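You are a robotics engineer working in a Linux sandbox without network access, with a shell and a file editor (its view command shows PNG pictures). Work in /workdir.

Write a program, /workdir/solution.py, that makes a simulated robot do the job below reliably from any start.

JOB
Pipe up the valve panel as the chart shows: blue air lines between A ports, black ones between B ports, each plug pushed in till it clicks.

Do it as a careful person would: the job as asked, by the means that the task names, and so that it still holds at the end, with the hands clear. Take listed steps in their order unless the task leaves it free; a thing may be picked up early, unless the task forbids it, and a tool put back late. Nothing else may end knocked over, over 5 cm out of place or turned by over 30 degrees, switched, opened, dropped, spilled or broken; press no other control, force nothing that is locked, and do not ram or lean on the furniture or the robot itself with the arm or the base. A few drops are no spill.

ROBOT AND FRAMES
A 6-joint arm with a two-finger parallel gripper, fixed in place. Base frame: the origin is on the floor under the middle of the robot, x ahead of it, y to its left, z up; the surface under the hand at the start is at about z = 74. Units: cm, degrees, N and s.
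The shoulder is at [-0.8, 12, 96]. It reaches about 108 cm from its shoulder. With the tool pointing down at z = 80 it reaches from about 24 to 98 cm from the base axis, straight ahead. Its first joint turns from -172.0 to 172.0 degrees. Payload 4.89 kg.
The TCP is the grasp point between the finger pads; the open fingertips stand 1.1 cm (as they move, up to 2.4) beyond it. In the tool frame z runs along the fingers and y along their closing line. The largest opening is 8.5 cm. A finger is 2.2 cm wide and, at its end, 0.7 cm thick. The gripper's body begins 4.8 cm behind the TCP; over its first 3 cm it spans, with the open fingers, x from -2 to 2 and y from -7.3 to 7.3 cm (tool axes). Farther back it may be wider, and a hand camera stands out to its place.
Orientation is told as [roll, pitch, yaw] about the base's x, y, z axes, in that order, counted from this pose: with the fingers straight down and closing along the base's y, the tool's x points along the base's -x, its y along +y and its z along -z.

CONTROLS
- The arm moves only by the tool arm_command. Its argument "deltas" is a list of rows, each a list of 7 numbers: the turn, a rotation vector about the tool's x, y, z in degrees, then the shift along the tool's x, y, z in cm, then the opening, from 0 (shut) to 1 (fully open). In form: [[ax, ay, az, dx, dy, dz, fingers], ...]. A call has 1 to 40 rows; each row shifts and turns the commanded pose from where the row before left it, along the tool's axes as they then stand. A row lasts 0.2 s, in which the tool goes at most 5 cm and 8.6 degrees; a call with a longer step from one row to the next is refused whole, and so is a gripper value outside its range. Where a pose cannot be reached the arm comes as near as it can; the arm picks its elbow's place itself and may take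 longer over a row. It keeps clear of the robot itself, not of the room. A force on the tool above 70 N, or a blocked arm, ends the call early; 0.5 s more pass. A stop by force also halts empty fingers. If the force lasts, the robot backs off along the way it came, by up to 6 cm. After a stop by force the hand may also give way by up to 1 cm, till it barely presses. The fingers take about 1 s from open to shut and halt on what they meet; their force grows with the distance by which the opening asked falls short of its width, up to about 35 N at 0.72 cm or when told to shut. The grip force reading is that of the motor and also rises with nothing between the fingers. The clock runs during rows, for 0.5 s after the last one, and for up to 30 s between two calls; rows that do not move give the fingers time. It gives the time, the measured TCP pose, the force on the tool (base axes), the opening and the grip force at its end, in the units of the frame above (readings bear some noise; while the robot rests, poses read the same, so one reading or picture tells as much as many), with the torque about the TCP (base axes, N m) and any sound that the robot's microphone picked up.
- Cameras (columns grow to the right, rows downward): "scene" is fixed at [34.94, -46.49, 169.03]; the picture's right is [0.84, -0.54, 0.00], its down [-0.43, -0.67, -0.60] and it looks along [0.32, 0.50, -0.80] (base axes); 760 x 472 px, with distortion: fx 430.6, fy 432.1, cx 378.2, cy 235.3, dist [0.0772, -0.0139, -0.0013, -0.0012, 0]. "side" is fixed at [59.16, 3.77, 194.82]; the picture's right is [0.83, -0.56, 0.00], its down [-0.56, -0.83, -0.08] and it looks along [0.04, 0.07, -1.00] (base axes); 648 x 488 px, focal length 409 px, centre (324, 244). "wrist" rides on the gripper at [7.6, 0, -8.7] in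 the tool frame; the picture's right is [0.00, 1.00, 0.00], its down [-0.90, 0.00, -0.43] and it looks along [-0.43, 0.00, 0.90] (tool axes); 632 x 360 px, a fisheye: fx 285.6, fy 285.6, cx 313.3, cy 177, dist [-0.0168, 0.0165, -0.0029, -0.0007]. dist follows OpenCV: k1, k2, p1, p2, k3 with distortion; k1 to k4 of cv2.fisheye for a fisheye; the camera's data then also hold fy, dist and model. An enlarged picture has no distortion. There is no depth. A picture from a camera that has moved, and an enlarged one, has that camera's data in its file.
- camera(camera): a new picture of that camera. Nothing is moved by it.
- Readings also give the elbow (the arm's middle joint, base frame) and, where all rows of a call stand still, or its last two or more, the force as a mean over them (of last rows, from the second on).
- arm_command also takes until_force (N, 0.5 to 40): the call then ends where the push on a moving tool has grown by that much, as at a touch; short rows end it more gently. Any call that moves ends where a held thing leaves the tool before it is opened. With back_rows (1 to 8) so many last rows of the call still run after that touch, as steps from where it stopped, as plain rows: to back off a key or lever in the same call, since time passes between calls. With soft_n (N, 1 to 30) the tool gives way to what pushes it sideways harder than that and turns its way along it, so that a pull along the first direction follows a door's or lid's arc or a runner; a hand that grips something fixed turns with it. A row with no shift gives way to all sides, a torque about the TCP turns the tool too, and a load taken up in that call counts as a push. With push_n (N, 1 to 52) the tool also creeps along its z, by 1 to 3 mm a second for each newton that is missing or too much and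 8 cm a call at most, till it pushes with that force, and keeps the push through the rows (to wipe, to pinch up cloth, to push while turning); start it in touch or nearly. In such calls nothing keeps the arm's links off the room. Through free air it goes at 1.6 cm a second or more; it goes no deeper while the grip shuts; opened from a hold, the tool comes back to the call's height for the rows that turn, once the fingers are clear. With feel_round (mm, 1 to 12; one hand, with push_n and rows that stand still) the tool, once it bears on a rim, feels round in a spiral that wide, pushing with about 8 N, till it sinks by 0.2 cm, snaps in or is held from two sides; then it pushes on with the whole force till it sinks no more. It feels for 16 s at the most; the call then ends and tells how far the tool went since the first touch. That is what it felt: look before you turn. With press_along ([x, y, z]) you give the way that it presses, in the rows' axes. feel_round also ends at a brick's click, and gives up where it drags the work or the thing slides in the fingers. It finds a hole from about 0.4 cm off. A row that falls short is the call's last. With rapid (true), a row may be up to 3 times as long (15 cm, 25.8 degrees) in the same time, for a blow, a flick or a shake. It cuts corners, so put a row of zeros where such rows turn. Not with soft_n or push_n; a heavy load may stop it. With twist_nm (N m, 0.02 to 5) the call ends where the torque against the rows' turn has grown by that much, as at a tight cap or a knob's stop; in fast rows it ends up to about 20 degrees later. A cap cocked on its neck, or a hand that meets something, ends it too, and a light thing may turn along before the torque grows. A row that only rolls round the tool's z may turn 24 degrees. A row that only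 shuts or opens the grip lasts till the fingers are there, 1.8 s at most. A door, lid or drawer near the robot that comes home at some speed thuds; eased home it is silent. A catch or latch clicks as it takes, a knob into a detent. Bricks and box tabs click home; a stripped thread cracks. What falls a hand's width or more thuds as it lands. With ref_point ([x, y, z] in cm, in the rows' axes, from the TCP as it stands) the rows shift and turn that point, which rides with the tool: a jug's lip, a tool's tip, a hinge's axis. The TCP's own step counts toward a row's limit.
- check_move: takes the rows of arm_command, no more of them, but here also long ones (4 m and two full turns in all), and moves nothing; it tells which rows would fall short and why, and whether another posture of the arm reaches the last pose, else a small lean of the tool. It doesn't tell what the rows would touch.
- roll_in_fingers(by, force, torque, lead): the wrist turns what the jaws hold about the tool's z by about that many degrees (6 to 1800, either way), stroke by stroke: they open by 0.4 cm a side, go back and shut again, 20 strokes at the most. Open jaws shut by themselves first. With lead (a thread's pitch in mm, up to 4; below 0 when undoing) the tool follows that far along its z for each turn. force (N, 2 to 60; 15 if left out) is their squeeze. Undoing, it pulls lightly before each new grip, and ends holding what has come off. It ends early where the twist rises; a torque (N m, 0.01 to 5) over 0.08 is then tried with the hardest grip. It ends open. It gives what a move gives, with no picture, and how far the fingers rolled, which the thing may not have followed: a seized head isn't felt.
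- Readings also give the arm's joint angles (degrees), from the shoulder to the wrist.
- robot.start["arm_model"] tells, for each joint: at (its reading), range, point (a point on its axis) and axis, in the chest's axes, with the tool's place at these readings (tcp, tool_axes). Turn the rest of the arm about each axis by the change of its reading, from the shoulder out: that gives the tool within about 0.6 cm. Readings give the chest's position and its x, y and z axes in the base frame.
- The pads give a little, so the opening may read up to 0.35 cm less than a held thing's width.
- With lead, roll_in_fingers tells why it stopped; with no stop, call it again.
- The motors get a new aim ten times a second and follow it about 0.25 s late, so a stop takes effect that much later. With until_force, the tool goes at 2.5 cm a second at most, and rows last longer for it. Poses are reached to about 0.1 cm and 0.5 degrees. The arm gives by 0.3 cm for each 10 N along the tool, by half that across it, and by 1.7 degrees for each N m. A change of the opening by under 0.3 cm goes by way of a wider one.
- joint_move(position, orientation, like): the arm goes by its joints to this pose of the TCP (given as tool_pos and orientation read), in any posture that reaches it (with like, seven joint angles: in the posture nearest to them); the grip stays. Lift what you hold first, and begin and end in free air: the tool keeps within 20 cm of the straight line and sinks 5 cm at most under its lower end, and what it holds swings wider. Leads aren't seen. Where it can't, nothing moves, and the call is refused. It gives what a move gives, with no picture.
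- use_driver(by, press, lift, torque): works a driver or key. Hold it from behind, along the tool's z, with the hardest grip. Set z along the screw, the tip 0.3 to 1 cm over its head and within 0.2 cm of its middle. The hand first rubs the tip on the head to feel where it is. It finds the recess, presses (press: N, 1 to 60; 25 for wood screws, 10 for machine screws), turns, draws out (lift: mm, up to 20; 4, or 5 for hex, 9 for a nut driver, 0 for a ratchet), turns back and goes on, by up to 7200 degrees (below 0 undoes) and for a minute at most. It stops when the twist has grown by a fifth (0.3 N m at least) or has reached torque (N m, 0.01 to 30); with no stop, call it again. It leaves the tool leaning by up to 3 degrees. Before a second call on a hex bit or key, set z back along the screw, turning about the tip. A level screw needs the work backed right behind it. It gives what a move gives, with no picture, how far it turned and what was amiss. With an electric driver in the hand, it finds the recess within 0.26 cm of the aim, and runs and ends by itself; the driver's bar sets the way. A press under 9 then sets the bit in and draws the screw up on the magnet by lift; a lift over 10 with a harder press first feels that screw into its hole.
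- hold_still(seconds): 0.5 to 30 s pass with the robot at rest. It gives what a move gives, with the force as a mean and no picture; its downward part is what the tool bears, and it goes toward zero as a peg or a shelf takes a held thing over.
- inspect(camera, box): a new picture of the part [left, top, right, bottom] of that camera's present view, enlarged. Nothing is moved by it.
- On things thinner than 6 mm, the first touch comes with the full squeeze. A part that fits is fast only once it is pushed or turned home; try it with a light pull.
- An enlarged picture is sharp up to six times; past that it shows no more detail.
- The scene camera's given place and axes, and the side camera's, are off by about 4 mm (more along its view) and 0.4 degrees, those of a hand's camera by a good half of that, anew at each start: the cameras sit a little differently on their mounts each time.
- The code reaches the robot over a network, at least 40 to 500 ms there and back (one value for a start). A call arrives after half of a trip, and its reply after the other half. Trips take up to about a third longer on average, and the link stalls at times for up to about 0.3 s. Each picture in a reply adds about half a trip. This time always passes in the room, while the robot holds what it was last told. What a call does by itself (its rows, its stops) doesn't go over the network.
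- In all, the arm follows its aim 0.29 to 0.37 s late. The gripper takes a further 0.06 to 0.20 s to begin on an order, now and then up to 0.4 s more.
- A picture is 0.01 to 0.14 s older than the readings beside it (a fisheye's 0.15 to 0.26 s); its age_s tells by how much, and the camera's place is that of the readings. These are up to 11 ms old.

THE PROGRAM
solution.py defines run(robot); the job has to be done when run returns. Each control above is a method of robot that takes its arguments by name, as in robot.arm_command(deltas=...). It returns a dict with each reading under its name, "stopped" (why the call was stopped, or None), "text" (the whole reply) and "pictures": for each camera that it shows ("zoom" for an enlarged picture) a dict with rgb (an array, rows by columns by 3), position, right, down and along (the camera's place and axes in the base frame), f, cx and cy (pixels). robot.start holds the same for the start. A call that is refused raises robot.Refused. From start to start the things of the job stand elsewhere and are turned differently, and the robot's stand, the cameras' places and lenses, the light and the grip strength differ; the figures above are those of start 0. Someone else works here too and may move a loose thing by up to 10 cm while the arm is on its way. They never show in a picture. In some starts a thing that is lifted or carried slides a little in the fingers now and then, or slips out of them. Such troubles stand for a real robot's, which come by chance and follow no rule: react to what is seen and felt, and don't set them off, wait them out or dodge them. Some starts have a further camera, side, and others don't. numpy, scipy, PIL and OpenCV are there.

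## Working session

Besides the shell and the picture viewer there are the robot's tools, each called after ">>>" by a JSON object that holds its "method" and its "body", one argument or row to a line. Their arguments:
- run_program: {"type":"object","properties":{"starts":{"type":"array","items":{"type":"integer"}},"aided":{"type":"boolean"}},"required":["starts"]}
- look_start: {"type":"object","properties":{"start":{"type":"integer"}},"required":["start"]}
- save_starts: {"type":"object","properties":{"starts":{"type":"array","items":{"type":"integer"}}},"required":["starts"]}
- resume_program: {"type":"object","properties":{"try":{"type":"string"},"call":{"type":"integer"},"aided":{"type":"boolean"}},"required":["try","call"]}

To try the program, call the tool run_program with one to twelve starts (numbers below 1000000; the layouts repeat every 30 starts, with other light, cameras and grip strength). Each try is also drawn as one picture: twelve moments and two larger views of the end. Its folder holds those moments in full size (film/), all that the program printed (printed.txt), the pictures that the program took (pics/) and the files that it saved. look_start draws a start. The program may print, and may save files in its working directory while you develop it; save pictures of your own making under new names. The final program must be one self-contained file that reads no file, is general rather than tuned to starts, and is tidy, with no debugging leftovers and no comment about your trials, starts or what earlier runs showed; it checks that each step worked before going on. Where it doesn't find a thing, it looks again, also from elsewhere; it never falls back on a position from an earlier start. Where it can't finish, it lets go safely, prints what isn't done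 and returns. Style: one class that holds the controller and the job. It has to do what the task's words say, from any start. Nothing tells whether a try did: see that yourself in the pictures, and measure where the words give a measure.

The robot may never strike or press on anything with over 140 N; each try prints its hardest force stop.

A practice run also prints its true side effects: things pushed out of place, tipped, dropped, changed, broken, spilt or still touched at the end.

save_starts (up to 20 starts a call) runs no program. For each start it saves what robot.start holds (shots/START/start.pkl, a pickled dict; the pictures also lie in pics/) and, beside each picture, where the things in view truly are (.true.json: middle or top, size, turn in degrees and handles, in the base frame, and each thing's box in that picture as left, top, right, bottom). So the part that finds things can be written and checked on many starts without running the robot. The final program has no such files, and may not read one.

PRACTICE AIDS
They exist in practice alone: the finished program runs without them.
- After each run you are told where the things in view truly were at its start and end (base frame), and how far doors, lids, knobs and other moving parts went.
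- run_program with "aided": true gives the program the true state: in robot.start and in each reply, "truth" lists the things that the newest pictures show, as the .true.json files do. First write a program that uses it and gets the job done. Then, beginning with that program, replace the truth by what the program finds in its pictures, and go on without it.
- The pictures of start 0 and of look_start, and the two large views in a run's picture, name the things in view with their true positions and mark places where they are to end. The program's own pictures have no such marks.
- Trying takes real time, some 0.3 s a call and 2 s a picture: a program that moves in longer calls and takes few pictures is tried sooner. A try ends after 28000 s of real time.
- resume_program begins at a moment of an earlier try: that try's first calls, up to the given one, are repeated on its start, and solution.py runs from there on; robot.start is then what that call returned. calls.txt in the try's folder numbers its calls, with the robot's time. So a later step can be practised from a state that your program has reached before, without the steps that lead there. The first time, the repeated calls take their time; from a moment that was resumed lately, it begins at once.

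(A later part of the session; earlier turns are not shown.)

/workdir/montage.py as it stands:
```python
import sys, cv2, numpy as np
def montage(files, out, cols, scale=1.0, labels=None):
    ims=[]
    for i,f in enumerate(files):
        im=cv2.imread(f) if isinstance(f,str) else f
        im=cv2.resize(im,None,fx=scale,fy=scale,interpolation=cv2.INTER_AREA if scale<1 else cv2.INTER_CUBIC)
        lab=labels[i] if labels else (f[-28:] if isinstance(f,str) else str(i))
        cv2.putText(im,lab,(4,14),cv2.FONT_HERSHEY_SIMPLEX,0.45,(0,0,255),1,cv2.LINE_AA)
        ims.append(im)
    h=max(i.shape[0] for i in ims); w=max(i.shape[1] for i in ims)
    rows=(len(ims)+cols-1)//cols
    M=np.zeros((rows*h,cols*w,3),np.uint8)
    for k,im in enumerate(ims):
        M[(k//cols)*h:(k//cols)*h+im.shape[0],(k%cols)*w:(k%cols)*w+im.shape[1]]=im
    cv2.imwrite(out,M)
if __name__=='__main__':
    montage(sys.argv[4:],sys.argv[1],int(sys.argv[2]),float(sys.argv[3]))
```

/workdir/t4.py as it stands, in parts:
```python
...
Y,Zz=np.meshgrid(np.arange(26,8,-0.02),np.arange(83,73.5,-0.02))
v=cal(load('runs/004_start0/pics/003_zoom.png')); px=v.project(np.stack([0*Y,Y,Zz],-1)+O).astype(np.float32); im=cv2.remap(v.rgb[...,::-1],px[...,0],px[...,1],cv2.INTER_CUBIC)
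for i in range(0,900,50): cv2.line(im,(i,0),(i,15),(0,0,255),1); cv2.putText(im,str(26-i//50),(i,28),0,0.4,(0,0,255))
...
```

>>> {"method": "run_program", "body": {
  "starts": [3000,3001,3002,3003,3004,3005,3006,3007,3008,3009,3010,3011]
}}

```text
start 3000: the program ran to its end; ended at 1008 s after 390 calls; force stops 0; side effects: none; picture: runs/026_start3000/film.png
truly, at the start (base frame, cm): blue air line middle [56.8, 63.8, 74.2]; blue air plug middle [70.8, 58.5, 74.6], turned -116.0 degrees; blue air plug middle [63.4, 58.2, 74.6], turned -116.0 degrees; black air line middle [66.7, 47.2, 74.2]; black air plug middle [80.7, 52.5, 74.6], turned -75.0 degrees; black air plug middle [75.4, 47.4, 74.6], turned -75.0 degrees; blue air line middle [78.9, 42.5, 74.2]; blue air plug middle [93.7, 45.1, 74.6], turned -85.0 degrees; blue air plug middle [87.5, 41.1, 74.6], turned -85.0 degrees; black air line middle [71.5, -18.8, 74.2]; black air plug middle [85.9, -22.6, 74.6], turned -124.0 degrees; black air plug middle [78.5, -22.0, 74.6], turned -124.0 degrees; blue air line middle [69.5, -27.0, 74.2]; blue air plug middle [84.5, -27.3, 74.6], turned -97.0 degrees; blue air plug middle [77.6, -30.1, 74.6], turned -97.0 degrees; black air line middle [61.0, -34.2, 74.2]
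truly, at the end (base frame, cm): blue air line middle [56.6, 11.4, 75.5]; blue air plug middle [66.5, 24.5, 77.6], turned -90.0 degrees; blue air plug middle [66.5, 0.0, 77.6], turned -90.0 degrees; black air line middle [56.6, 7.6, 75.6]; black air plug middle [66.5, 20.7, 77.6], turned -90.0 degrees; black air plug middle [66.5, -3.8, 77.6], turned -90.0 degrees; blue air line middle [56.5, 24.2, 76.5]; blue air plug middle [66.5, 32.9, 77.6], turned -90.0 degrees; blue air plug middle [66.5, 15.4, 77.6], turned 90.0 degrees; black air line middle [55.5, 21.7, 76.6]; black air plug middle [66.5, 11.6, 77.6], turned -90.0 degrees; black air plug middle [66.5, 29.1, 77.6], turned 90.0 degrees; blue air line middle [55.6, -0.3, 76.3]; blue air plug middle [66.5, -9.1, 77.6], turned 90.0 degrees; blue air plug middle [66.5, 7.7, 77.6], turned -90.0 degrees; black air line middle [56.2, -3.4, 76.7]
All six air lines are plugged in as the chart shows.

start 3001: the program ran to its end; ended at 951 s after 365 calls; force stops 0; side effects: none; picture: runs/026_start3001/film.png
truly, at the start (base frame, cm): blue air line middle [64.8, 47.2, 74.2]; blue air plug middle [79.5, 50.1, 74.6], turned -83.0 degrees; blue air plug middle [73.4, 45.9, 74.6], turned -83.0 degrees; black air line middle [51.0, 43.4, 74.2]; black air plug middle [65.8, 41.3, 74.6], turned -102.0 degrees; black air plug middle [58.6, 39.5, 74.6], turned -104.0 degrees; blue air line middle [61.3, 29.6, 74.2]; blue air plug middle [75.2, 35.3, 74.6], turned -73.0 degrees; blue air plug middle [70.0, 30.1, 74.6], turned -73.0 degrees; black air line middle [76.0, -18.5, 77.9]; black air plug middle [87.8, -20.4, 74.6], turned -88.0 degrees; black air plug middle [81.4, -24.2, 74.6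], turned -88.0 degrees; blue air line middle [61.2, -35.8, 74.2]; blue air plug middle [76.2, -37.0, 74.6], turned -100.0 degrees; blue air plug middle [69.2, -39.3, 74.6], turned -100.0 degrees; black air line middle [66.0, -41.2, 74.2]
truly, at the end (base frame, cm): blue air line middle [51.6, 1.3, 75.7]; blue air plug middle [61.5, 14.5, 77.6], turned -90.0 degrees; blue air plug middle [61.5, -10.0, 77.6], turned -90.0 degrees; black air line middle [51.7, -2.4, 75.4]; black air plug middle [61.5, 10.7, 77.6], turned -90.0 degrees; black air plug middle [61.5, -13.8, 77.6], turned -90.0 degrees; blue air line middle [52.0, 15.8, 76.6]; blue air plug middle [61.5, 5.4, 77.6], turned -90.0 degrees; blue air plug middle [61.5, 22.9, 77.6], turned 90.0 degrees; black air line middle [50.7, 12.4, 77.2]; black air plug middle [61.5, 19.1, 77.6], turned -90.0 degrees; black air plug middle [61.5, 1.6, 77.6], turned -90.0 degrees; blue air line middle [50.6, -10.2, 76.3]; blue air plug middle [61.5, -19.1, 77.6], turned 90.0 degrees; blue air plug middle [61.5, -2.3, 77.6], turned -90.0 degrees; black air line middle [51.3, -13.3, 76.7]
All six air lines are plugged in as the chart shows.

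start 3002: the program ran to its end; ended at 1101 s after 439 calls; force stops 0; side effects: none; picture: runs/026_start3002/film.png
truly, at the start (base frame, cm): blue air line middle [57.5, 39.0, 74.2]; blue air plug middle [72.1, 42.7, 74.6], turned -81.0 degrees; blue air plug middle [66.2, 38.2, 74.6], turned -81.0 degrees; black air line middle [74.1, 36.3, 74.2]; black air plug middle [89.0, 38.1, 74.6], turned -91.0 degrees; black air plug middle [82.5, 34.8, 74.6], turned -91.0 degrees; blue air line middle [82.1, 29.9, 74.2]; blue air plug middle [96.6, 26.1, 74.6], turned -110.0 degrees; blue air plug middle [89.3, 25.0, 74.6], turned -110.0 degrees; black air line middle [68.3, -36.4, 74.2]; black air plug middle [83.3, -36.2, 74.6], turned -95.0 degrees; black air plug middle [76.5, -39.2, 74.6], turned -95.0 degrees; blue air line middle [71.1, -42.7, 74.3]; blue air plug middle [85.7, -40.5, 74.6], turned -93.0 degrees; blue air plug middle [79.8, -44.9, 74.6], turned -87.0 degrees; black air line middle [66.5, -45.7, 74.3]
truly, at the end (base frame, cm): blue air line middle [57.0, -1.7, 75.5]; blue air plug middle [66.5, -15.0, 77.6], turned -90.0 degrees; blue air plug middle [66.5, 9.5, 77.6], turned 90.0 degrees; black air line middle [56.8, -7.7, 75.5]; black air plug middle [66.5, 5.7, 77.6], turned -90.0 degrees; black air plug middle [66.5, -18.8, 77.6], turned -90.0 degrees; blue air line middle [55.6, 7.6, 75.7]; blue air plug middle [66.5, 17.9, 77.6], turned -90.0 degrees; blue air plug middle [66.5, 0.4, 77.6], turned -90.0 degrees; black air line middle [55.5, -20.8, 75.6]; black air plug middle [66.5, -11.1, 77.6], turned -90.0 degrees; black air plug middle [66.5, -27.9, 77.6], turned -90.0 degrees; blue air line middle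 [56.7, -17.7, 78.2]; blue air plug middle [66.5, -7.3, 77.6], turned 90.0 degrees; blue air plug middle [66.5, -24.1, 77.6], turned -90.0 degrees; black air line middle [55.6, 3.8, 75.8]
Setback: a hose was not caught cleanly.
All six air lines are plugged in as the chart shows.

start 3003: the program ran to its end; ended at 885 s after 365 calls; force stops 0; side effects: none; picture: runs/026_start3003/film.png
truly, at the start (base frame, cm): blue air line middle [62.2, 53.7, 74.2]; blue air plug middle [77.0, 56.1, 74.6], turned -86.0 degrees; blue air plug middle [70.7, 52.1, 74.6], turned -86.0 degrees; black air line middle [81.3, 37.0, 74.2]; black air plug middle [95.4, 32.0, 74.6], turned -115.0 degrees; black air plug middle [88.0, 31.7, 74.6], turned -115.0 degrees; blue air line middle [65.1, 39.9, 74.3]; blue air plug middle [80.3, 37.5, 74.6], turned -101.0 degrees; blue air plug middle [72.2, 36.3, 74.6], turned -100.0 degrees; black air line middle [70.2, -23.8, 74.3]; black air plug middle [85.1, -26.1, 74.6], turned -111.0 degrees; black air plug middle [77.7, -27.0, 74.6], turned -111.0 degrees; blue air line middle [72.7, -28.7, 74.2]; blue air plug middle [87.2, -32.4, 74.6], turned -110.0 degrees; blue air plug middle [79.9, -33.5, 74.6], turned -110.0 degrees; black air line middle [69.3, -36.6, 74.2]
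truly, at the end (base frame, cm): blue air line middle [56.6, 6.4, 75.4]; blue air plug middle [66.5, 19.5, 77.6], turned -90.0 degrees; blue air plug middle [66.5, -5.0, 77.6], turned -90.0 degrees; black air line middle [56.8, 3.9, 76.0]; black air plug middle [66.5, -8.8, 77.6], turned 90.0 degrees; black air plug middle [66.5, 15.7, 77.6], turned -90.0 degrees; blue air line middle [55.7, 17.6, 75.6]; blue air plug middle [66.5, 27.9, 77.6], turned -90.0 degrees; blue air plug middle [66.5, 10.4, 77.6], turned -90.0 degrees; black air line middle [56.0, 12.8, 76.0]; black air plug middle [66.5, 24.1, 77.6], turned -90.0 degrees; black air plug middle [66.5, 6.6, 77.6], turned -90.0 degrees; blue air line middle [55.5, -5.6, 76.3]; blue air plug middle [66.5, -14.1, 77.6], turned 90.0 degrees; blue air plug middle [66.5, 2.7, 77.6], turned -90.0 degrees; black air line middle [56.0, -8.3, 76.6]
All six air lines are plugged in as the chart shows.

start 3004: the program ran to its end; ended at 1013 s after 379 calls; force stops 0; side effects: none; picture: runs/026_start3004/film.png
truly, at the start (base frame, cm): blue air line middle [60.0, 42.6, 74.5]; blue air plug middle [71.8, 51.3, 74.6], turned -63.0 degrees; blue air plug middle [68.8, 45.0, 74.7], turned -64.0 degrees; black air line middle [64.8, 41.8, 74.3]; black air plug middle [79.6, 40.1, 74.6], turned -106.0 degrees; black air plug middle [72.7, 38.5, 74.6], turned -98.0 degrees; blue air line middle [50.9, 37.0, 74.2]; blue air plug middle [65.0, 32.0, 74.6], turned -115.0 degrees; blue air plug middle [57.7, 31.6, 74.6], turned -115.0 degrees; black air line middle [50.5, -29.0, 74.2]; black air plug middle [65.5, -29.0, 74.6], turned -95.0 degrees; black air plug middle [58.7, -31.8,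 74.6], turned -95.0 degrees; blue air line middle [58.4, -35.3, 74.3]; blue air plug middle [73.4, -37.0, 74.6], turned -101.0 degrees; blue air plug middle [66.0, -39.2, 74.6], turned -104.0 degrees; black air line middle [54.6, -39.6, 74.3]
truly, at the end (base frame, cm): blue air line middle [47.4, 14.7, 77.3]; blue air plug middle [56.5, 5.4, 77.6], turned -90.0 degrees; blue air plug middle [56.5, 22.9, 77.6], turned 90.0 degrees; black air line middle [46.7, -1.1, 75.9]; black air plug middle [56.5, -13.8, 77.6], turned 90.0 degrees; black air plug middle [56.5, 10.7, 77.6], turned -90.0 degrees; blue air line middle [46.7, 1.3, 75.3]; blue air plug middle [56.5, 14.5, 77.6], turned -90.0 degrees; blue air plug middle [56.5, -10.0, 77.6], turned -90.0 degrees; black air line middle [45.4, 10.1, 76.2]; black air plug middle [56.5, 19.1, 77.6], turned -90.0 degrees; black air plug middle [56.5, 1.6, 77.6], turned -90.0 degrees; blue air line middle [45.6, -10.9, 75.7]; blue air plug middle [56.5, -2.3, 77.6], turned 90.0 degrees; blue air plug middle [56.5, -19.1, 77.6], turned -90.0 degrees; black air line middle [45.7, -14.3, 76.5]
All six air lines are plugged in as the chart shows.

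start 3005: the program ran to its end; ended at 945 s after 378 calls; force stops 0; side effects: none; picture: runs/026_start3005/film.png
truly, at the start (base frame, cm): blue air line middle [49.7, 42.2, 74.2]; blue air plug middle [61.4, 51.6, 74.6], turned -56.0 degrees; blue air plug middle [57.9, 45.1, 74.6], turned -57.0 degrees; black air line middle [56.1, 34.9, 74.2]; black air plug middle [68.1, 43.7, 74.6], turned -59.0 degrees; black air plug middle [64.3, 37.4, 74.6], turned -59.0 degrees; blue air line middle [68.4, 28.4, 74.7]; blue air plug middle [82.4, 29.4, 74.6], turned -78.0 degrees; blue air plug middle [76.7, 24.7, 74.6], turned -78.0 degrees; black air line middle [46.2, -32.3, 74.2]; black air plug middle [60.9, -29.6, 74.6], turned -85.0 degrees; black air plug middle [54.7, -33.7, 74.6], turned -85.0 degrees; blue air line middle [64.7, -37.0, 74.2]; blue air plug middle [78.3, -30.8, 74.6], turned -71.0 degrees; blue air plug middle [73.3, -36.2, 74.6], turned -71.0 degrees; black air line middle [53.7, -55.1, 74.2]
truly, at the end (base frame, cm): blue air line middle [46.6, 1.6, 75.4]; blue air plug middle [56.5, 14.5, 77.6], turned -90.0 degrees; blue air plug middle [56.5, -10.0, 77.6], turned -90.0 degrees; black air line middle [46.7, -2.4, 75.4]; black air plug middle [56.5, 10.7, 77.6], turned -90.0 degrees; black air plug middle [56.5, -13.8, 77.6], turned -90.0 degrees; blue air line middle [47.3, 15.9, 77.1]; blue air plug middle [56.5, 22.9, 77.6], turned 90.0 degrees; blue air plug middle [56.5, 5.4, 77.6], turned 90.0 degrees; black air line middle [46.0, -13.3, 76.5]; black air plug middle [56.5, -22.9, 77.6], turned 90.0 degrees; black air plug middle [56.4, -6.1, 77.6], turned -90.0 degrees; blue air line middle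 [45.5, -10.7, 76.3]; blue air plug middle [56.5, -19.1, 77.6], turned 90.0 degrees; blue air plug middle [56.5, -2.3, 77.6], turned -90.0 degrees; black air line middle [45.7, 8.8, 75.5]
All six air lines are plugged in as the chart shows.

start 3006: the program ran to its end; ended at 1162 s after 414 calls; force stops 0; side effects: none; picture: runs/026_start3006/film.png
truly, at the start (base frame, cm): blue air line middle [7.0, 74.4, 74.2]; blue air plug middle [19.7, 82.3, 74.6], turned -63.0 degrees; blue air plug middle [15.5, 76.3, 74.6], turned -63.0 degrees; black air line middle [12.4, 65.3, 74.2]; black air plug middle [23.3, 75.5, 74.6], turned -52.0 degrees; black air plug middle [20.3, 68.8, 74.6], turned -53.0 degrees; blue air line middle [27.0, 62.9, 74.2]; blue air plug middle [35.7, 75.1, 74.6], turned -41.0 degrees; blue air plug middle [34.1, 67.9, 74.6], turned -41.0 degrees; black air line middle [72.9, 26.6, 74.2]; black air plug middle [78.9, 40.3, 74.6], turned -39.0 degrees; black air plug middle [77.5, 33.1, 74.6], turned -39.0 degrees; blue air line middle [78.6, 12.7, 74.2]; blue air plug middle [79.9, 27.6, 74.6], turned -10.0 degrees; blue air plug middle [82.1, 20.5, 74.6], turned -7.0 degrees; black air line middle [70.8, 4.2, 74.4]
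truly, at the end (base frame, cm): blue air line middle [35.5, 30.4, 75.5]; blue air plug middle [33.2, 46.7, 77.6], turned -45.0 degrees; blue air plug middle [50.5, 29.3, 77.6], turned -45.0 degrees; black air line middle [38.6, 27.6, 75.4]; black air plug middle [35.9, 44.0, 77.6], turned -45.0 degrees; black air plug middle [53.2, 26.7, 77.6], turned -45.0 degrees; blue air line middle [24.6, 40.3, 75.8]; blue air plug middle [39.7, 40.2, 77.6], turned -45.0 degrees; blue air plug middle [27.3, 52.6, 77.6], turned 135.0 degrees; black air line middle [27.1, 38.0, 76.3]; black air plug middle [42.4, 37.5, 77.6], turned 135.0 degrees; black air plug middle [30.0, 49.9, 77.6], turned 135.0 degrees; blue air line middle [42.9, 21.8, 76.4]; blue air plug middle [57.0, 22.9, 77.6], turned 135.0 degrees; blue air plug middle [45.1, 34.8, 77.6], turned -45.0 degrees; black air line middle [50.6, 22.5, 76.2]
Setback: something lay in the fingers' way to a hose.
All six air lines are plugged in as the chart shows.

start 3007: the program ran to its end; ended at 1071 s after 426 calls; force stops 0; side effects: none; picture: runs/026_start3007/film.png
truly, at the start (base frame, cm): blue air line middle [13.6, 63.5, 74.3]; blue air plug middle [14.8, 78.4, 74.6], turned -10.0 degrees; blue air plug middle [17.3, 71.3, 74.7], turned -11.0 degrees; black air line middle [20.6, 68.7, 74.2]; black air plug middle [30.0, 80.4, 74.6], turned -44.0 degrees; black air plug middle [28.0, 73.3, 74.6], turned -45.0 degrees; blue air line middle [26.4, 69.3, 74.4]; blue air plug middle [39.5, 76.6, 74.6], turned -73.0 degrees; blue air plug middle [34.3, 71.3, 74.6], turned -73.0 degrees; black air line middle [57.2, 9.0, 74.2]; black air plug middle [69.1, 18.0, 74.6], turned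 -59.0 degrees; black air plug middle [65.4, 11.6, 74.6], turned -59.0 degrees; blue air line middle [75.1, 23.4, 74.2]; blue air plug middle [80.0, 37.7, 74.6], turned -27.0 degrees; blue air plug middle [80.1, 30.3, 74.6], turned -27.0 degrees; black air line middle [82.3, 6.1, 74.2]
truly, at the end (base frame, cm): blue air line middle [34.6, 32.4, 75.6]; blue air plug middle [50.5, 29.3, 77.6], turned -45.0 degrees; blue air plug middle [33.2, 46.7, 77.6], turned 135.0 degrees; black air line middle [37.5, 28.6, 75.8]; black air plug middle [53.2, 26.6, 77.6], turned 135.0 degrees; black air plug middle [35.9, 44.0, 77.6], turned -45.0 degrees; blue air line middle [24.8, 40.5, 75.7]; blue air plug middle [39.7, 40.2, 77.6], turned -45.0 degrees; blue air plug middle [27.3, 52.6, 77.6], turned 135.0 degrees; black air line middle [46.8, 17.6, 75.5]; black air plug middle [47.8, 32.1, 77.6], turned -45.0 degrees; black air plug middle [59.7, 20.2, 77.6], turned -45.0 degrees; blue air line middle [42.8, 21.8, 76.7]; blue air plug middle [57.0, 22.9, 77.6], turned 135.0 degrees; blue air plug middle [45.1, 34.8, 77.6], turned -45.0 degrees; black air line middle [30.0, 34.7, 76.1]
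All six air lines are plugged in as the chart shows.

start 3008: the program ran to its end; ended at 1015 s after 404 calls; force stops 0; side effects: none; picture: runs/026_start3008/film.png
truly, at the start (base frame, cm): blue air line middle [21.3, 68.9, 74.2]; blue air plug middle [30.8, 80.4, 74.6], turned -45.0 degrees; blue air plug middle [28.7, 73.4, 74.6], turned -45.0 degrees; black air line middle [34.5, 63.3, 74.2]; black air plug middle [38.0, 77.8, 74.6], turned -19.0 degrees; black air plug middle [39.2, 70.5, 74.6], turned -19.0 degrees; blue air line middle [30.5, 52.7, 74.4]; blue air plug middle [39.5, 64.6, 74.7], turned -38.0 degrees; blue air plug middle [37.6, 57.7, 74.6], turned -43.0 degrees; black air line middle [75.5, 13.3, 74.2]; black air plug middle [86.4, 23.6, 74.6], turned -56.0 degrees; black air plug middle [83.1, 17.0, 74.6], turned -56.0 degrees; blue air line middle [75.3, 2.2, 74.2]; blue air plug middle [86.0, 12.7, 74.6], turned -51.0 degrees; blue air plug middle [83.2, 5.9, 74.6], turned -51.0 degrees; black air line middle [85.8, 0.1, 74.2]
truly, at the end (base frame, cm): blue air line middle [42.7, 23.3, 75.4]; blue air plug middle [40.3, 39.6, 77.6], turned -45.0 degrees; blue air plug middle [57.6, 22.3, 77.6], turned -45.0 degrees; black air line middle [45.3, 20.8, 75.4]; black air plug middle [43.0, 36.9, 77.6], turned -45.0 degrees; black air plug middle [60.3, 19.6, 77.6], turned -45.0 degrees; blue air line middle [31.7, 33.6, 75.9]; blue air plug middle [46.7, 33.2, 77.6], turned -45.0 degrees; blue air plug middle [34.4, 45.5, 77.6], turned 135.0 degrees; black air line middle [37.0, 27.7, 75.7]; black air plug middle [37.0, 42.8, 77.6], turned -45.0 degrees; black air plug middle [49.4, 30.5, 77.6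], turned -45.0 degrees; blue air line middle [49.9, 14.7, 76.3]; blue air plug middle [64.1, 15.8, 77.6], turned 135.0 degrees; blue air plug middle [52.2, 27.7, 77.6], turned -45.0 degrees; black air line middle [52.7, 12.0, 76.5]
All six air lines are plugged in as the chart shows.

start 3009: the program ran to its end; ended at 1236 s after 425 calls; force stops 0; side effects: none; picture: runs/026_start3009/film.png
truly, at the start (base frame, cm): blue air line middle [52.8, 57.5, 74.3]; blue air plug middle [67.7, 59.3, 74.7], turned -89.0 degrees; blue air plug middle [61.3, 55.6, 74.6], turned -88.0 degrees; black air line middle [70.7, 57.1, 74.2]; black air plug middle [84.7, 51.6, 74.6], turned -117.0 degrees; black air plug middle [77.3, 51.5, 74.6], turned -117.0 degrees; blue air line middle [74.5, 39.4, 74.2]; blue air plug middle [89.4, 39.5, 74.6], turned -92.0 degrees; blue air plug middle [82.8, 36.2, 74.6], turned -92.0 degrees; black air line middle [66.7, -18.6, 74.2]; black air plug middle [81.7, -19.0, 74.6], turned -103.0 degrees; black air plug middle [74.6, -20.9, 74.6], turned -103.0 degrees; blue air line middle [52.3, -25.3, 74.2]; blue air plug middle [67.0, -27.9, 74.6], turned -105.0 degrees; blue air plug middle [59.8, -29.6, 74.6], turned -105.0 degrees; black air line middle [59.9, -30.4, 74.3]
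truly, at the end (base frame, cm): blue air line middle [51.7, 11.3, 75.4]; blue air plug middle [61.5, 24.5, 77.6], turned -90.0 degrees; blue air plug middle [61.5, 0.0, 77.6], turned -90.0 degrees; black air line middle [51.6, 7.9, 75.5]; black air plug middle [61.5, 20.7, 77.6], turned -90.0 degrees; black air plug middle [61.5, -3.8, 77.6], turned -90.0 degrees; blue air line middle [52.2, 26.2, 76.8]; blue air plug middle [61.5, 32.9, 77.6], turned 90.0 degrees; blue air plug middle [61.5, 15.4, 77.6], turned 90.0 degrees; black air line middle [50.9, 22.0, 76.2]; black air plug middle [61.5, 11.6, 77.6], turned 90.0 degrees; black air plug middle [61.5, 29.1, 77.6], turned 90.0 degrees; blue air line middle [56.7, -0.8, 76.0]; blue air plug middle [61.5, 7.7, 77.6], turned 90.0 degrees; blue air plug middle [61.5, -9.1, 77.6], turned 90.0 degrees; black air line middle [50.7, -6.0, 75.4]
All six air lines are plugged in as the chart shows.

start 3010: the program ran to its end; ended at 1087 s after 405 calls; force stops 0; side effects: none; picture: runs/026_start3010/film.png
truly, at the start (base frame, cm): blue air line middle [12.3, 59.5, 74.3]; blue air plug middle [20.9, 71.8, 74.6], turned -39.0 degrees; blue air plug middle [19.3, 64.5, 74.6], turned -39.0 degrees; black air line middle [16.1, 54.9, 74.3]; black air plug middle [30.4, 60.6, 74.6], turned -68.0 degrees; black air plug middle [24.2, 54.6, 74.6], turned -74.0 degrees; blue air line middle [39.4, 60.0, 74.2]; blue air plug middle [45.4, 73.1, 74.6], turned -18.0 degrees; blue air plug middle [46.7, 65.8, 74.6], turned -19.0 degrees; black air line middle [76.9, 16.3, 74.7]; black air plug middle [87.8, 26.5, 74.6], turned -56.0 degrees; black air plug middle [84.3, 20.0, 74.6], turned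 -56.0 degrees; blue air line middle [72.8, 1.7, 74.2]; blue air plug middle [83.1, 12.6, 74.6], turned -49.0 degrees; blue air plug middle [80.6, 5.7, 74.6], turned -49.0 degrees; black air line middle [78.6, 0.2, 74.2]
truly, at the end (base frame, cm): blue air line middle [42.5, 23.3, 75.5]; blue air plug middle [40.3, 39.6, 77.6], turned -45.0 degrees; blue air plug middle [57.6, 22.3, 77.6], turned -45.0 degrees; black air line middle [44.0, 21.9, 76.0]; black air plug middle [60.3, 19.6, 77.6], turned 135.0 degrees; black air plug middle [43.0, 36.9, 77.6], turned 135.0 degrees; blue air line middle [34.9, 30.7, 76.8]; blue air plug middle [34.4, 45.5, 77.6], turned 135.0 degrees; blue air plug middle [46.7, 33.2, 77.6], turned 133.0 degrees; black air line middle [36.9, 27.7, 75.9]; black air plug middle [37.1, 42.8, 77.6], turned -45.0 degrees; black air plug middle [49.4, 30.5, 77.6], turned -45.0 degrees; blue air line middle [50.1, 14.4, 76.4]; blue air plug middle [64.1, 15.8, 77.6], turned 135.0 degrees; blue air plug middle [52.2, 27.7, 77.6], turned -45.0 degrees; black air line middle [52.8, 12.7, 76.7]
All six air lines are plugged in as the chart shows.

start 3011: the program ran to its end; ended at 865 s after 364 calls; force stops 0; side effects: none; picture: runs/026_start3011/film.png
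truly, at the start (base frame, cm): blue air line middle [16.7, 72.8, 74.2]; blue air plug middle [25.1, 85.2, 74.6], turned -40.0 degrees; blue air plug middle [23.6, 77.9, 74.6], turned -40.0 degrees; black air line middle [28.1, 68.8, 74.3]; black air plug middle [41.5, 75.2, 74.6], turned -71.0 degrees; black air plug middle [36.7, 69.8, 74.6], turned -70.0 degrees; blue air line middle [20.9, 64.0, 74.4]; blue air plug middle [29.3, 77.0, 74.6], turned -39.0 degrees; blue air plug middle [26.8, 69.2, 74.8], turned -31.0 degrees; black air line middle [61.4, 8.6, 74.2]; black air plug middle [70.8, 20.2, 74.6], turned -45.0 degrees; black air plug middle [68.8, 13.1, 74.6], turned -45.0 degrees; blue air line middle [68.4, 5.1, 74.3]; blue air plug middle [76.2, 18.0, 74.6], turned -38.0 degrees; blue air plug middle [75.7, 10.2, 74.7], turned -40.0 degrees; black air line middle [77.1, 11.5, 74.2]
truly, at the end (base frame, cm): blue air line middle [35.5, 30.4, 75.3]; blue air plug middle [33.2, 46.7, 77.6], turned -45.0 degrees; blue air plug middle [50.6, 29.3, 77.6], turned -45.0 degrees; black air line middle [37.4, 28.8, 76.1]; black air plug middle [53.2, 26.6, 77.6], turned 135.0 degrees; black air plug middle [35.9, 44.0, 77.6], turned -45.0 degrees; blue air line middle [24.8, 40.1, 75.7]; blue air plug middle [39.7, 40.2, 77.6], turned -45.0 degrees; blue air plug middle [27.3, 52.6, 77.6], turned 135.0 degrees; black air line middle [45.6, 19.1, 76.5]; black air plug middle [59.7, 20.2, 77.6], turned 135.0 degrees; black air plug middle [47.8, 32.1, 77.6], turned -45.0 degrees; blue air line middle [44.1, 20.3, 75.5]; blue air plug middle [45.1, 34.8, 77.6], turned -45.0 degrees; blue air plug middle [57.0, 22.9, 77.6], turned -45.0 degrees; black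 air line middle [30.1, 34.7, 76.0]
All six air lines are plugged in as the chart shows.
```

```bash
cd /workdir; cmp solution.py runs/026_start3000/solution.py && cmp solution.py tmp/final.py && echo same; for r in runs/026_*; do echo $r snaps $(grep -c -i snap $r/calls.txt) pops $(grep -c -i ' pop' $r/calls.txt) last $(ls $r/pics/*zoom.png | sed 's/.*\///; s/_zoom.png//' | sort -n | tail -2 | tr '\n' ' '); done; tail -4 runs/026_start3000/calls.txt | cut -c1-220; python3 - <<'E'
import glob,cv2,re,numpy as np
from montage import montage
ims=[];labs=[]
for d in sorted(glob.glob('runs/026_*')):
    f=sorted(glob.glob(d+'/pics/*_zoom.png'),key=lambda s:int(re.search(r'/(\d+)_zoom',s).group(1)))[-2:]
    a,b=[cv2.imread(x) for x in f]
    h=a.shape[0]
    ims.append(np.hstack([b[:int(h*0.8)],a[:int(h*0.8)]])); labs.append(d[-4:])
montage(ims[:6],'tmp/m1.png',2,0.75,labs[:6]); montage(ims[6:],'tmp/m2.png',2,0.75,labs[6:])
E
```

```text
same
runs/026_start3000 snaps 0 pops 0 last 436 438
runs/026_start3001 snaps 0 pops 0 last 409 411
runs/026_start3002 snaps 0 pops 0 last 487 489
runs/026_start3003 snaps 0 pops 0 last 411 413
runs/026_start3004 snaps 0 pops 0 last 426 428
runs/026_start3005 snaps 0 pops 0 last 422 424
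runs/026_start3006 snaps 0 pops 0 last 461 463
runs/026_start3007 snaps 0 pops 0 last 472 474
runs/026_start3008 snaps 0 pops 0 last 451 453
runs/026_start3009 snaps 0 pops 0 last 474 476
runs/026_start3010 snaps 0 pops 0 last 452 454
runs/026_start3011 snaps 0 pops 0 last 406 408
387 1003.7 s arm_command
388 1003.9 s inspect
389 1007.4 s arm_command
390 1007.6 s inspect
```

View /workdir/tmp/m1.png

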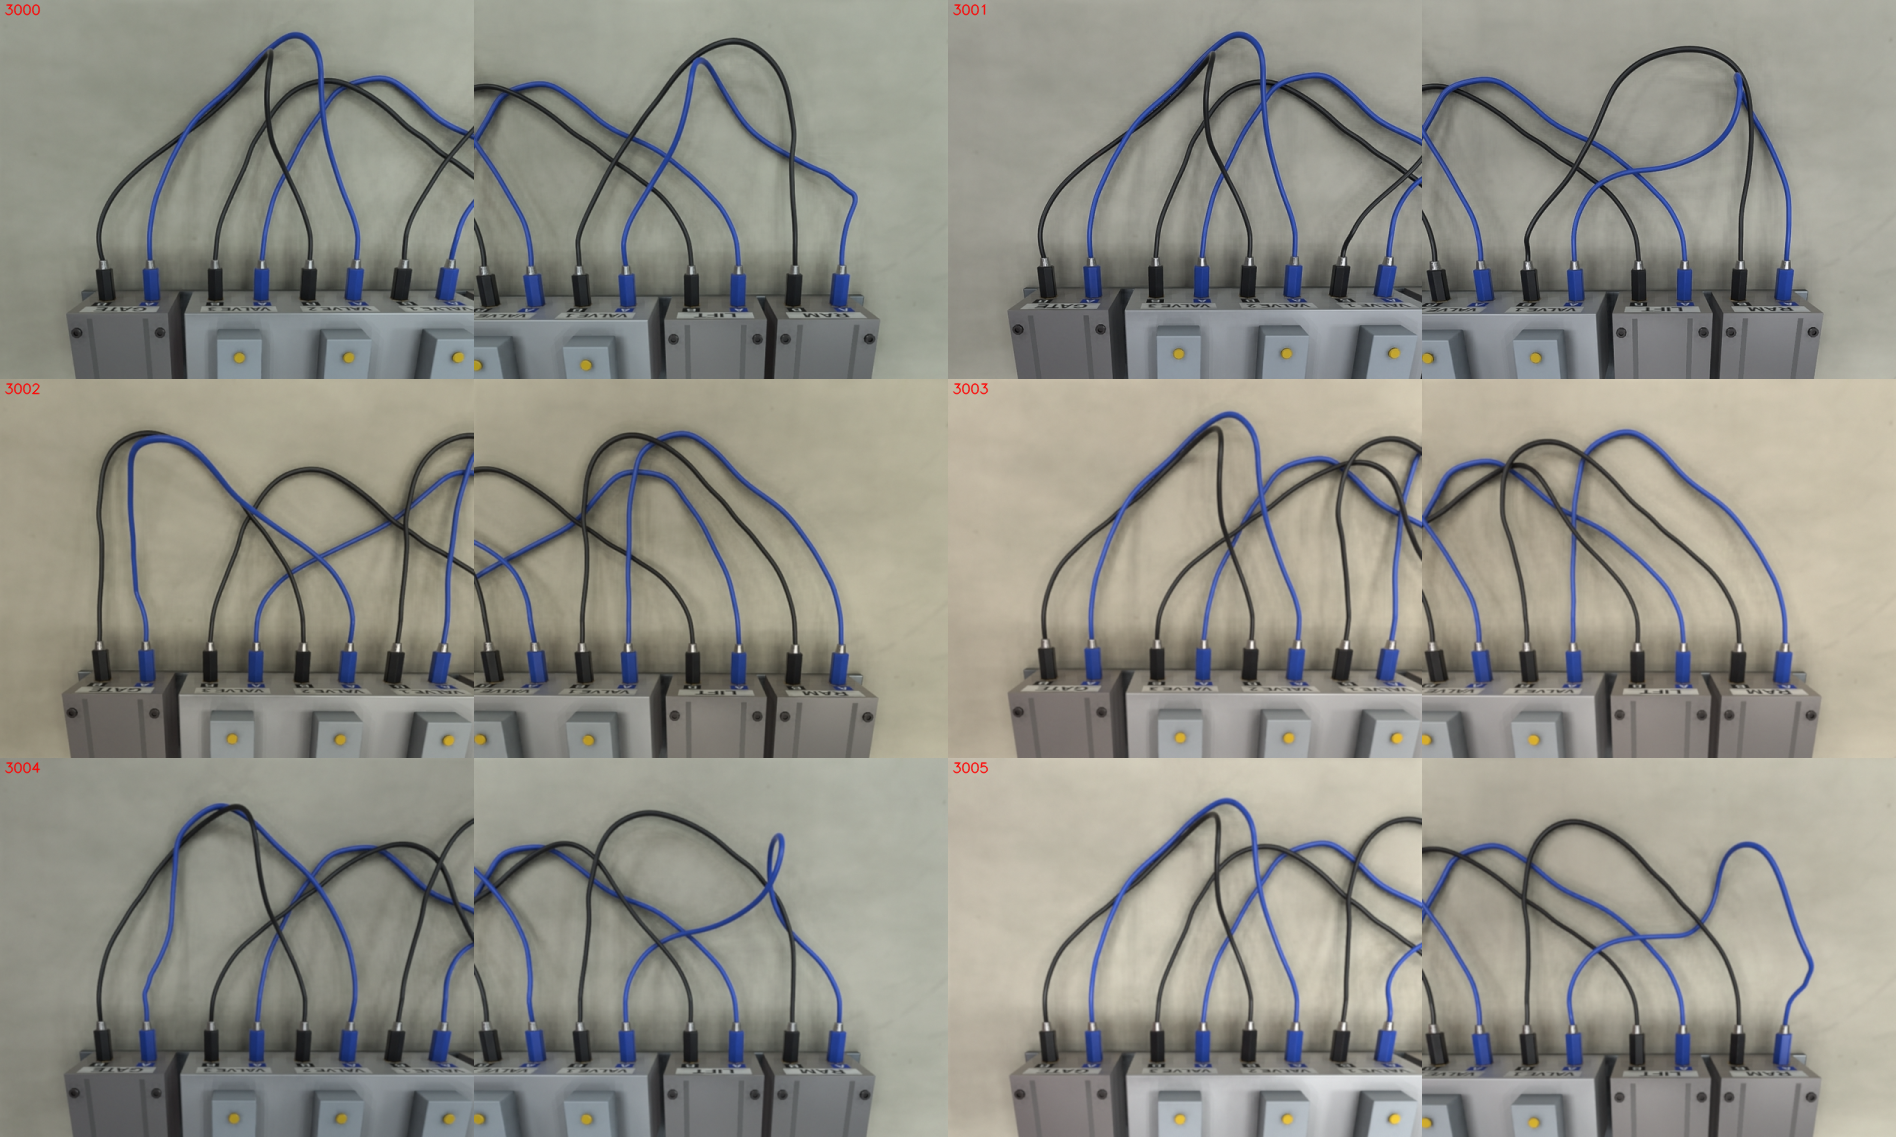

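View /workdir/tmp/m2.png

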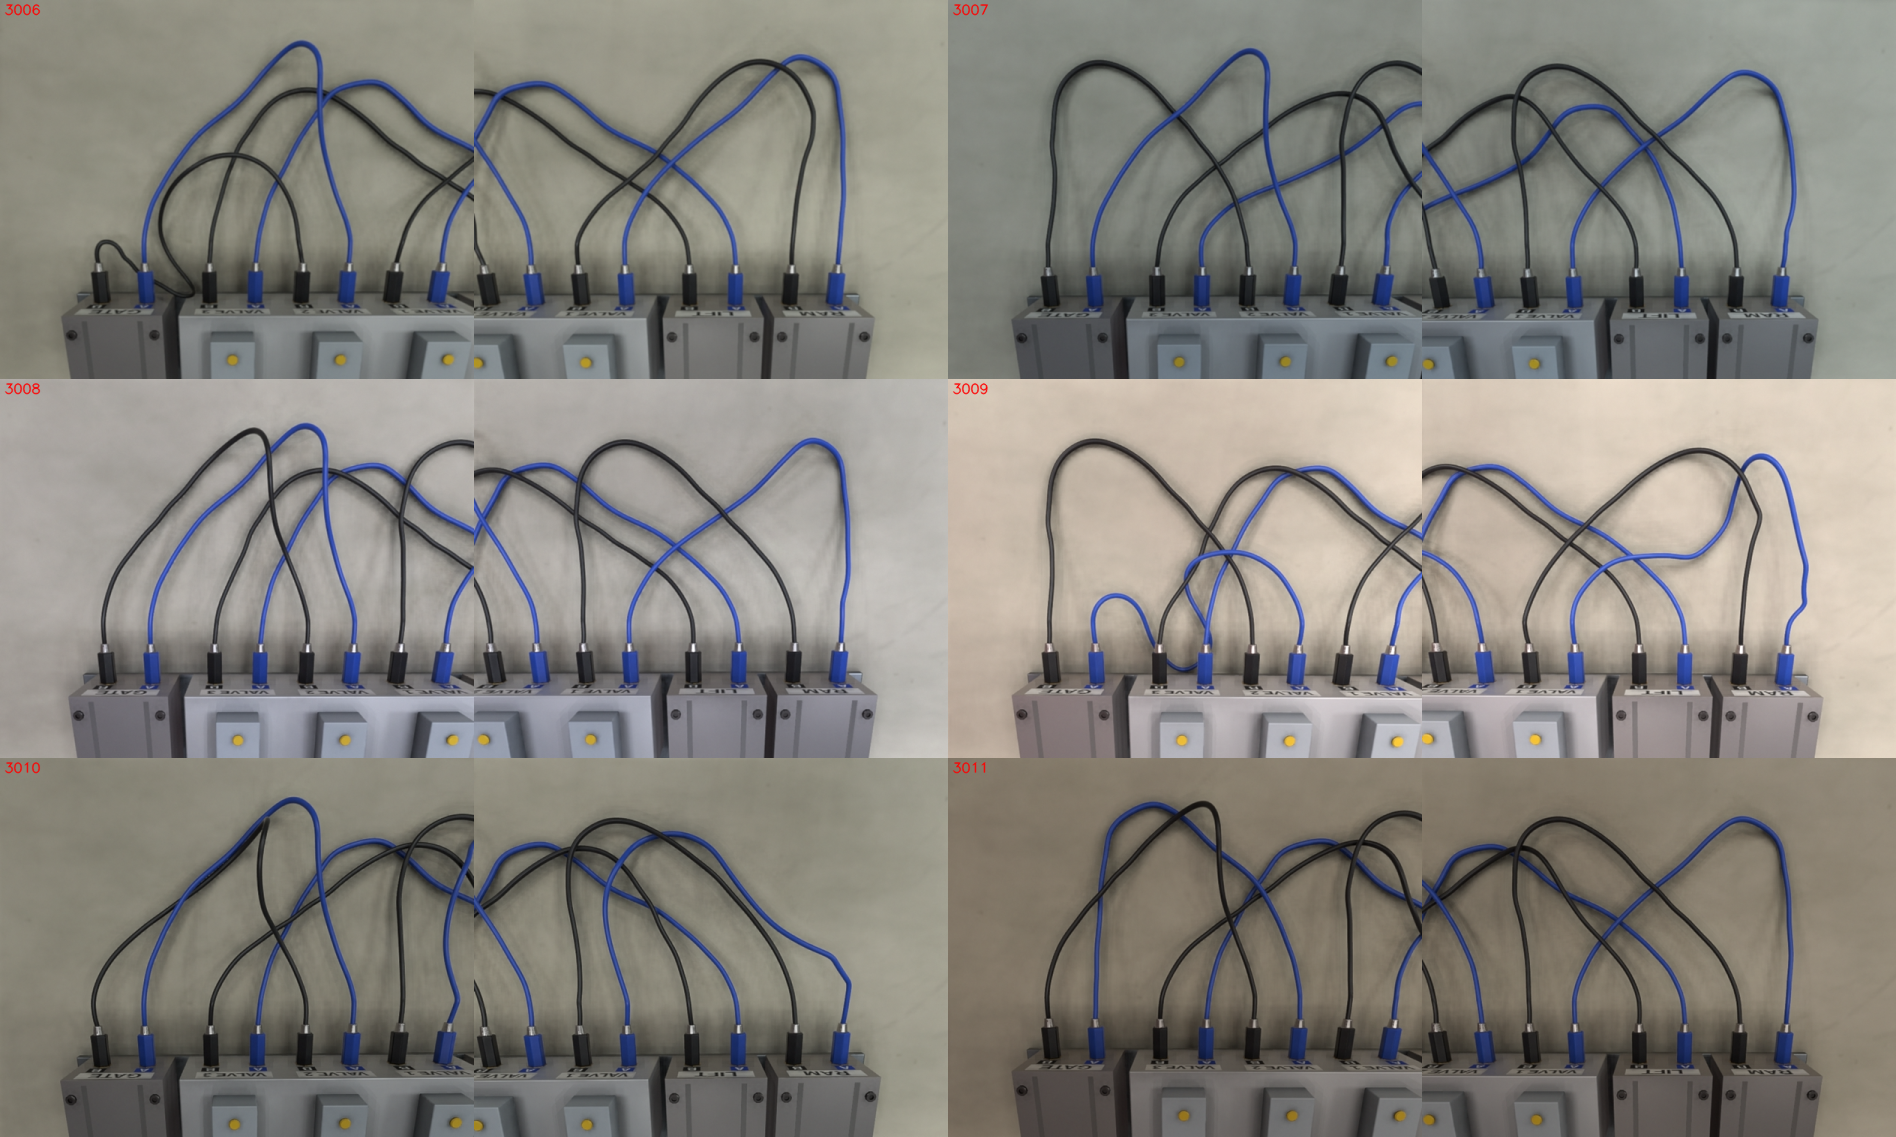

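```bash
cd /workdir && cmp solution.py tmp/final.py && echo same && wc -l solution.py && ls
```

```text
same
1242 solution.py
__pycache__
ba.py
brief.sh
build.sh
calls.py
cam.py
collect.py
ends.py
exp.sh
final.py
lib.py
montage.py
old
pics
pics.py
plans.py
pm.py
replay.py
runs
shots
showlog.sh
solution.py
src
start0
stat1.py
stat2.py
stat3.py
t1.py
t10.py
t11.py
t12.py
t13.py
t14.py
t15.py
t16.py
t17.py
t18.py
t19.py
t2.py
t20.py
t21.py
t22.py
t23.py
t24.py
t25.py
t26.py
t27.py
t28.py
t29.py
t3.py
t30.py
t31.py
t4.py
t5.py
t6.py
t7.py
t8.py
t9.py
tmp
```

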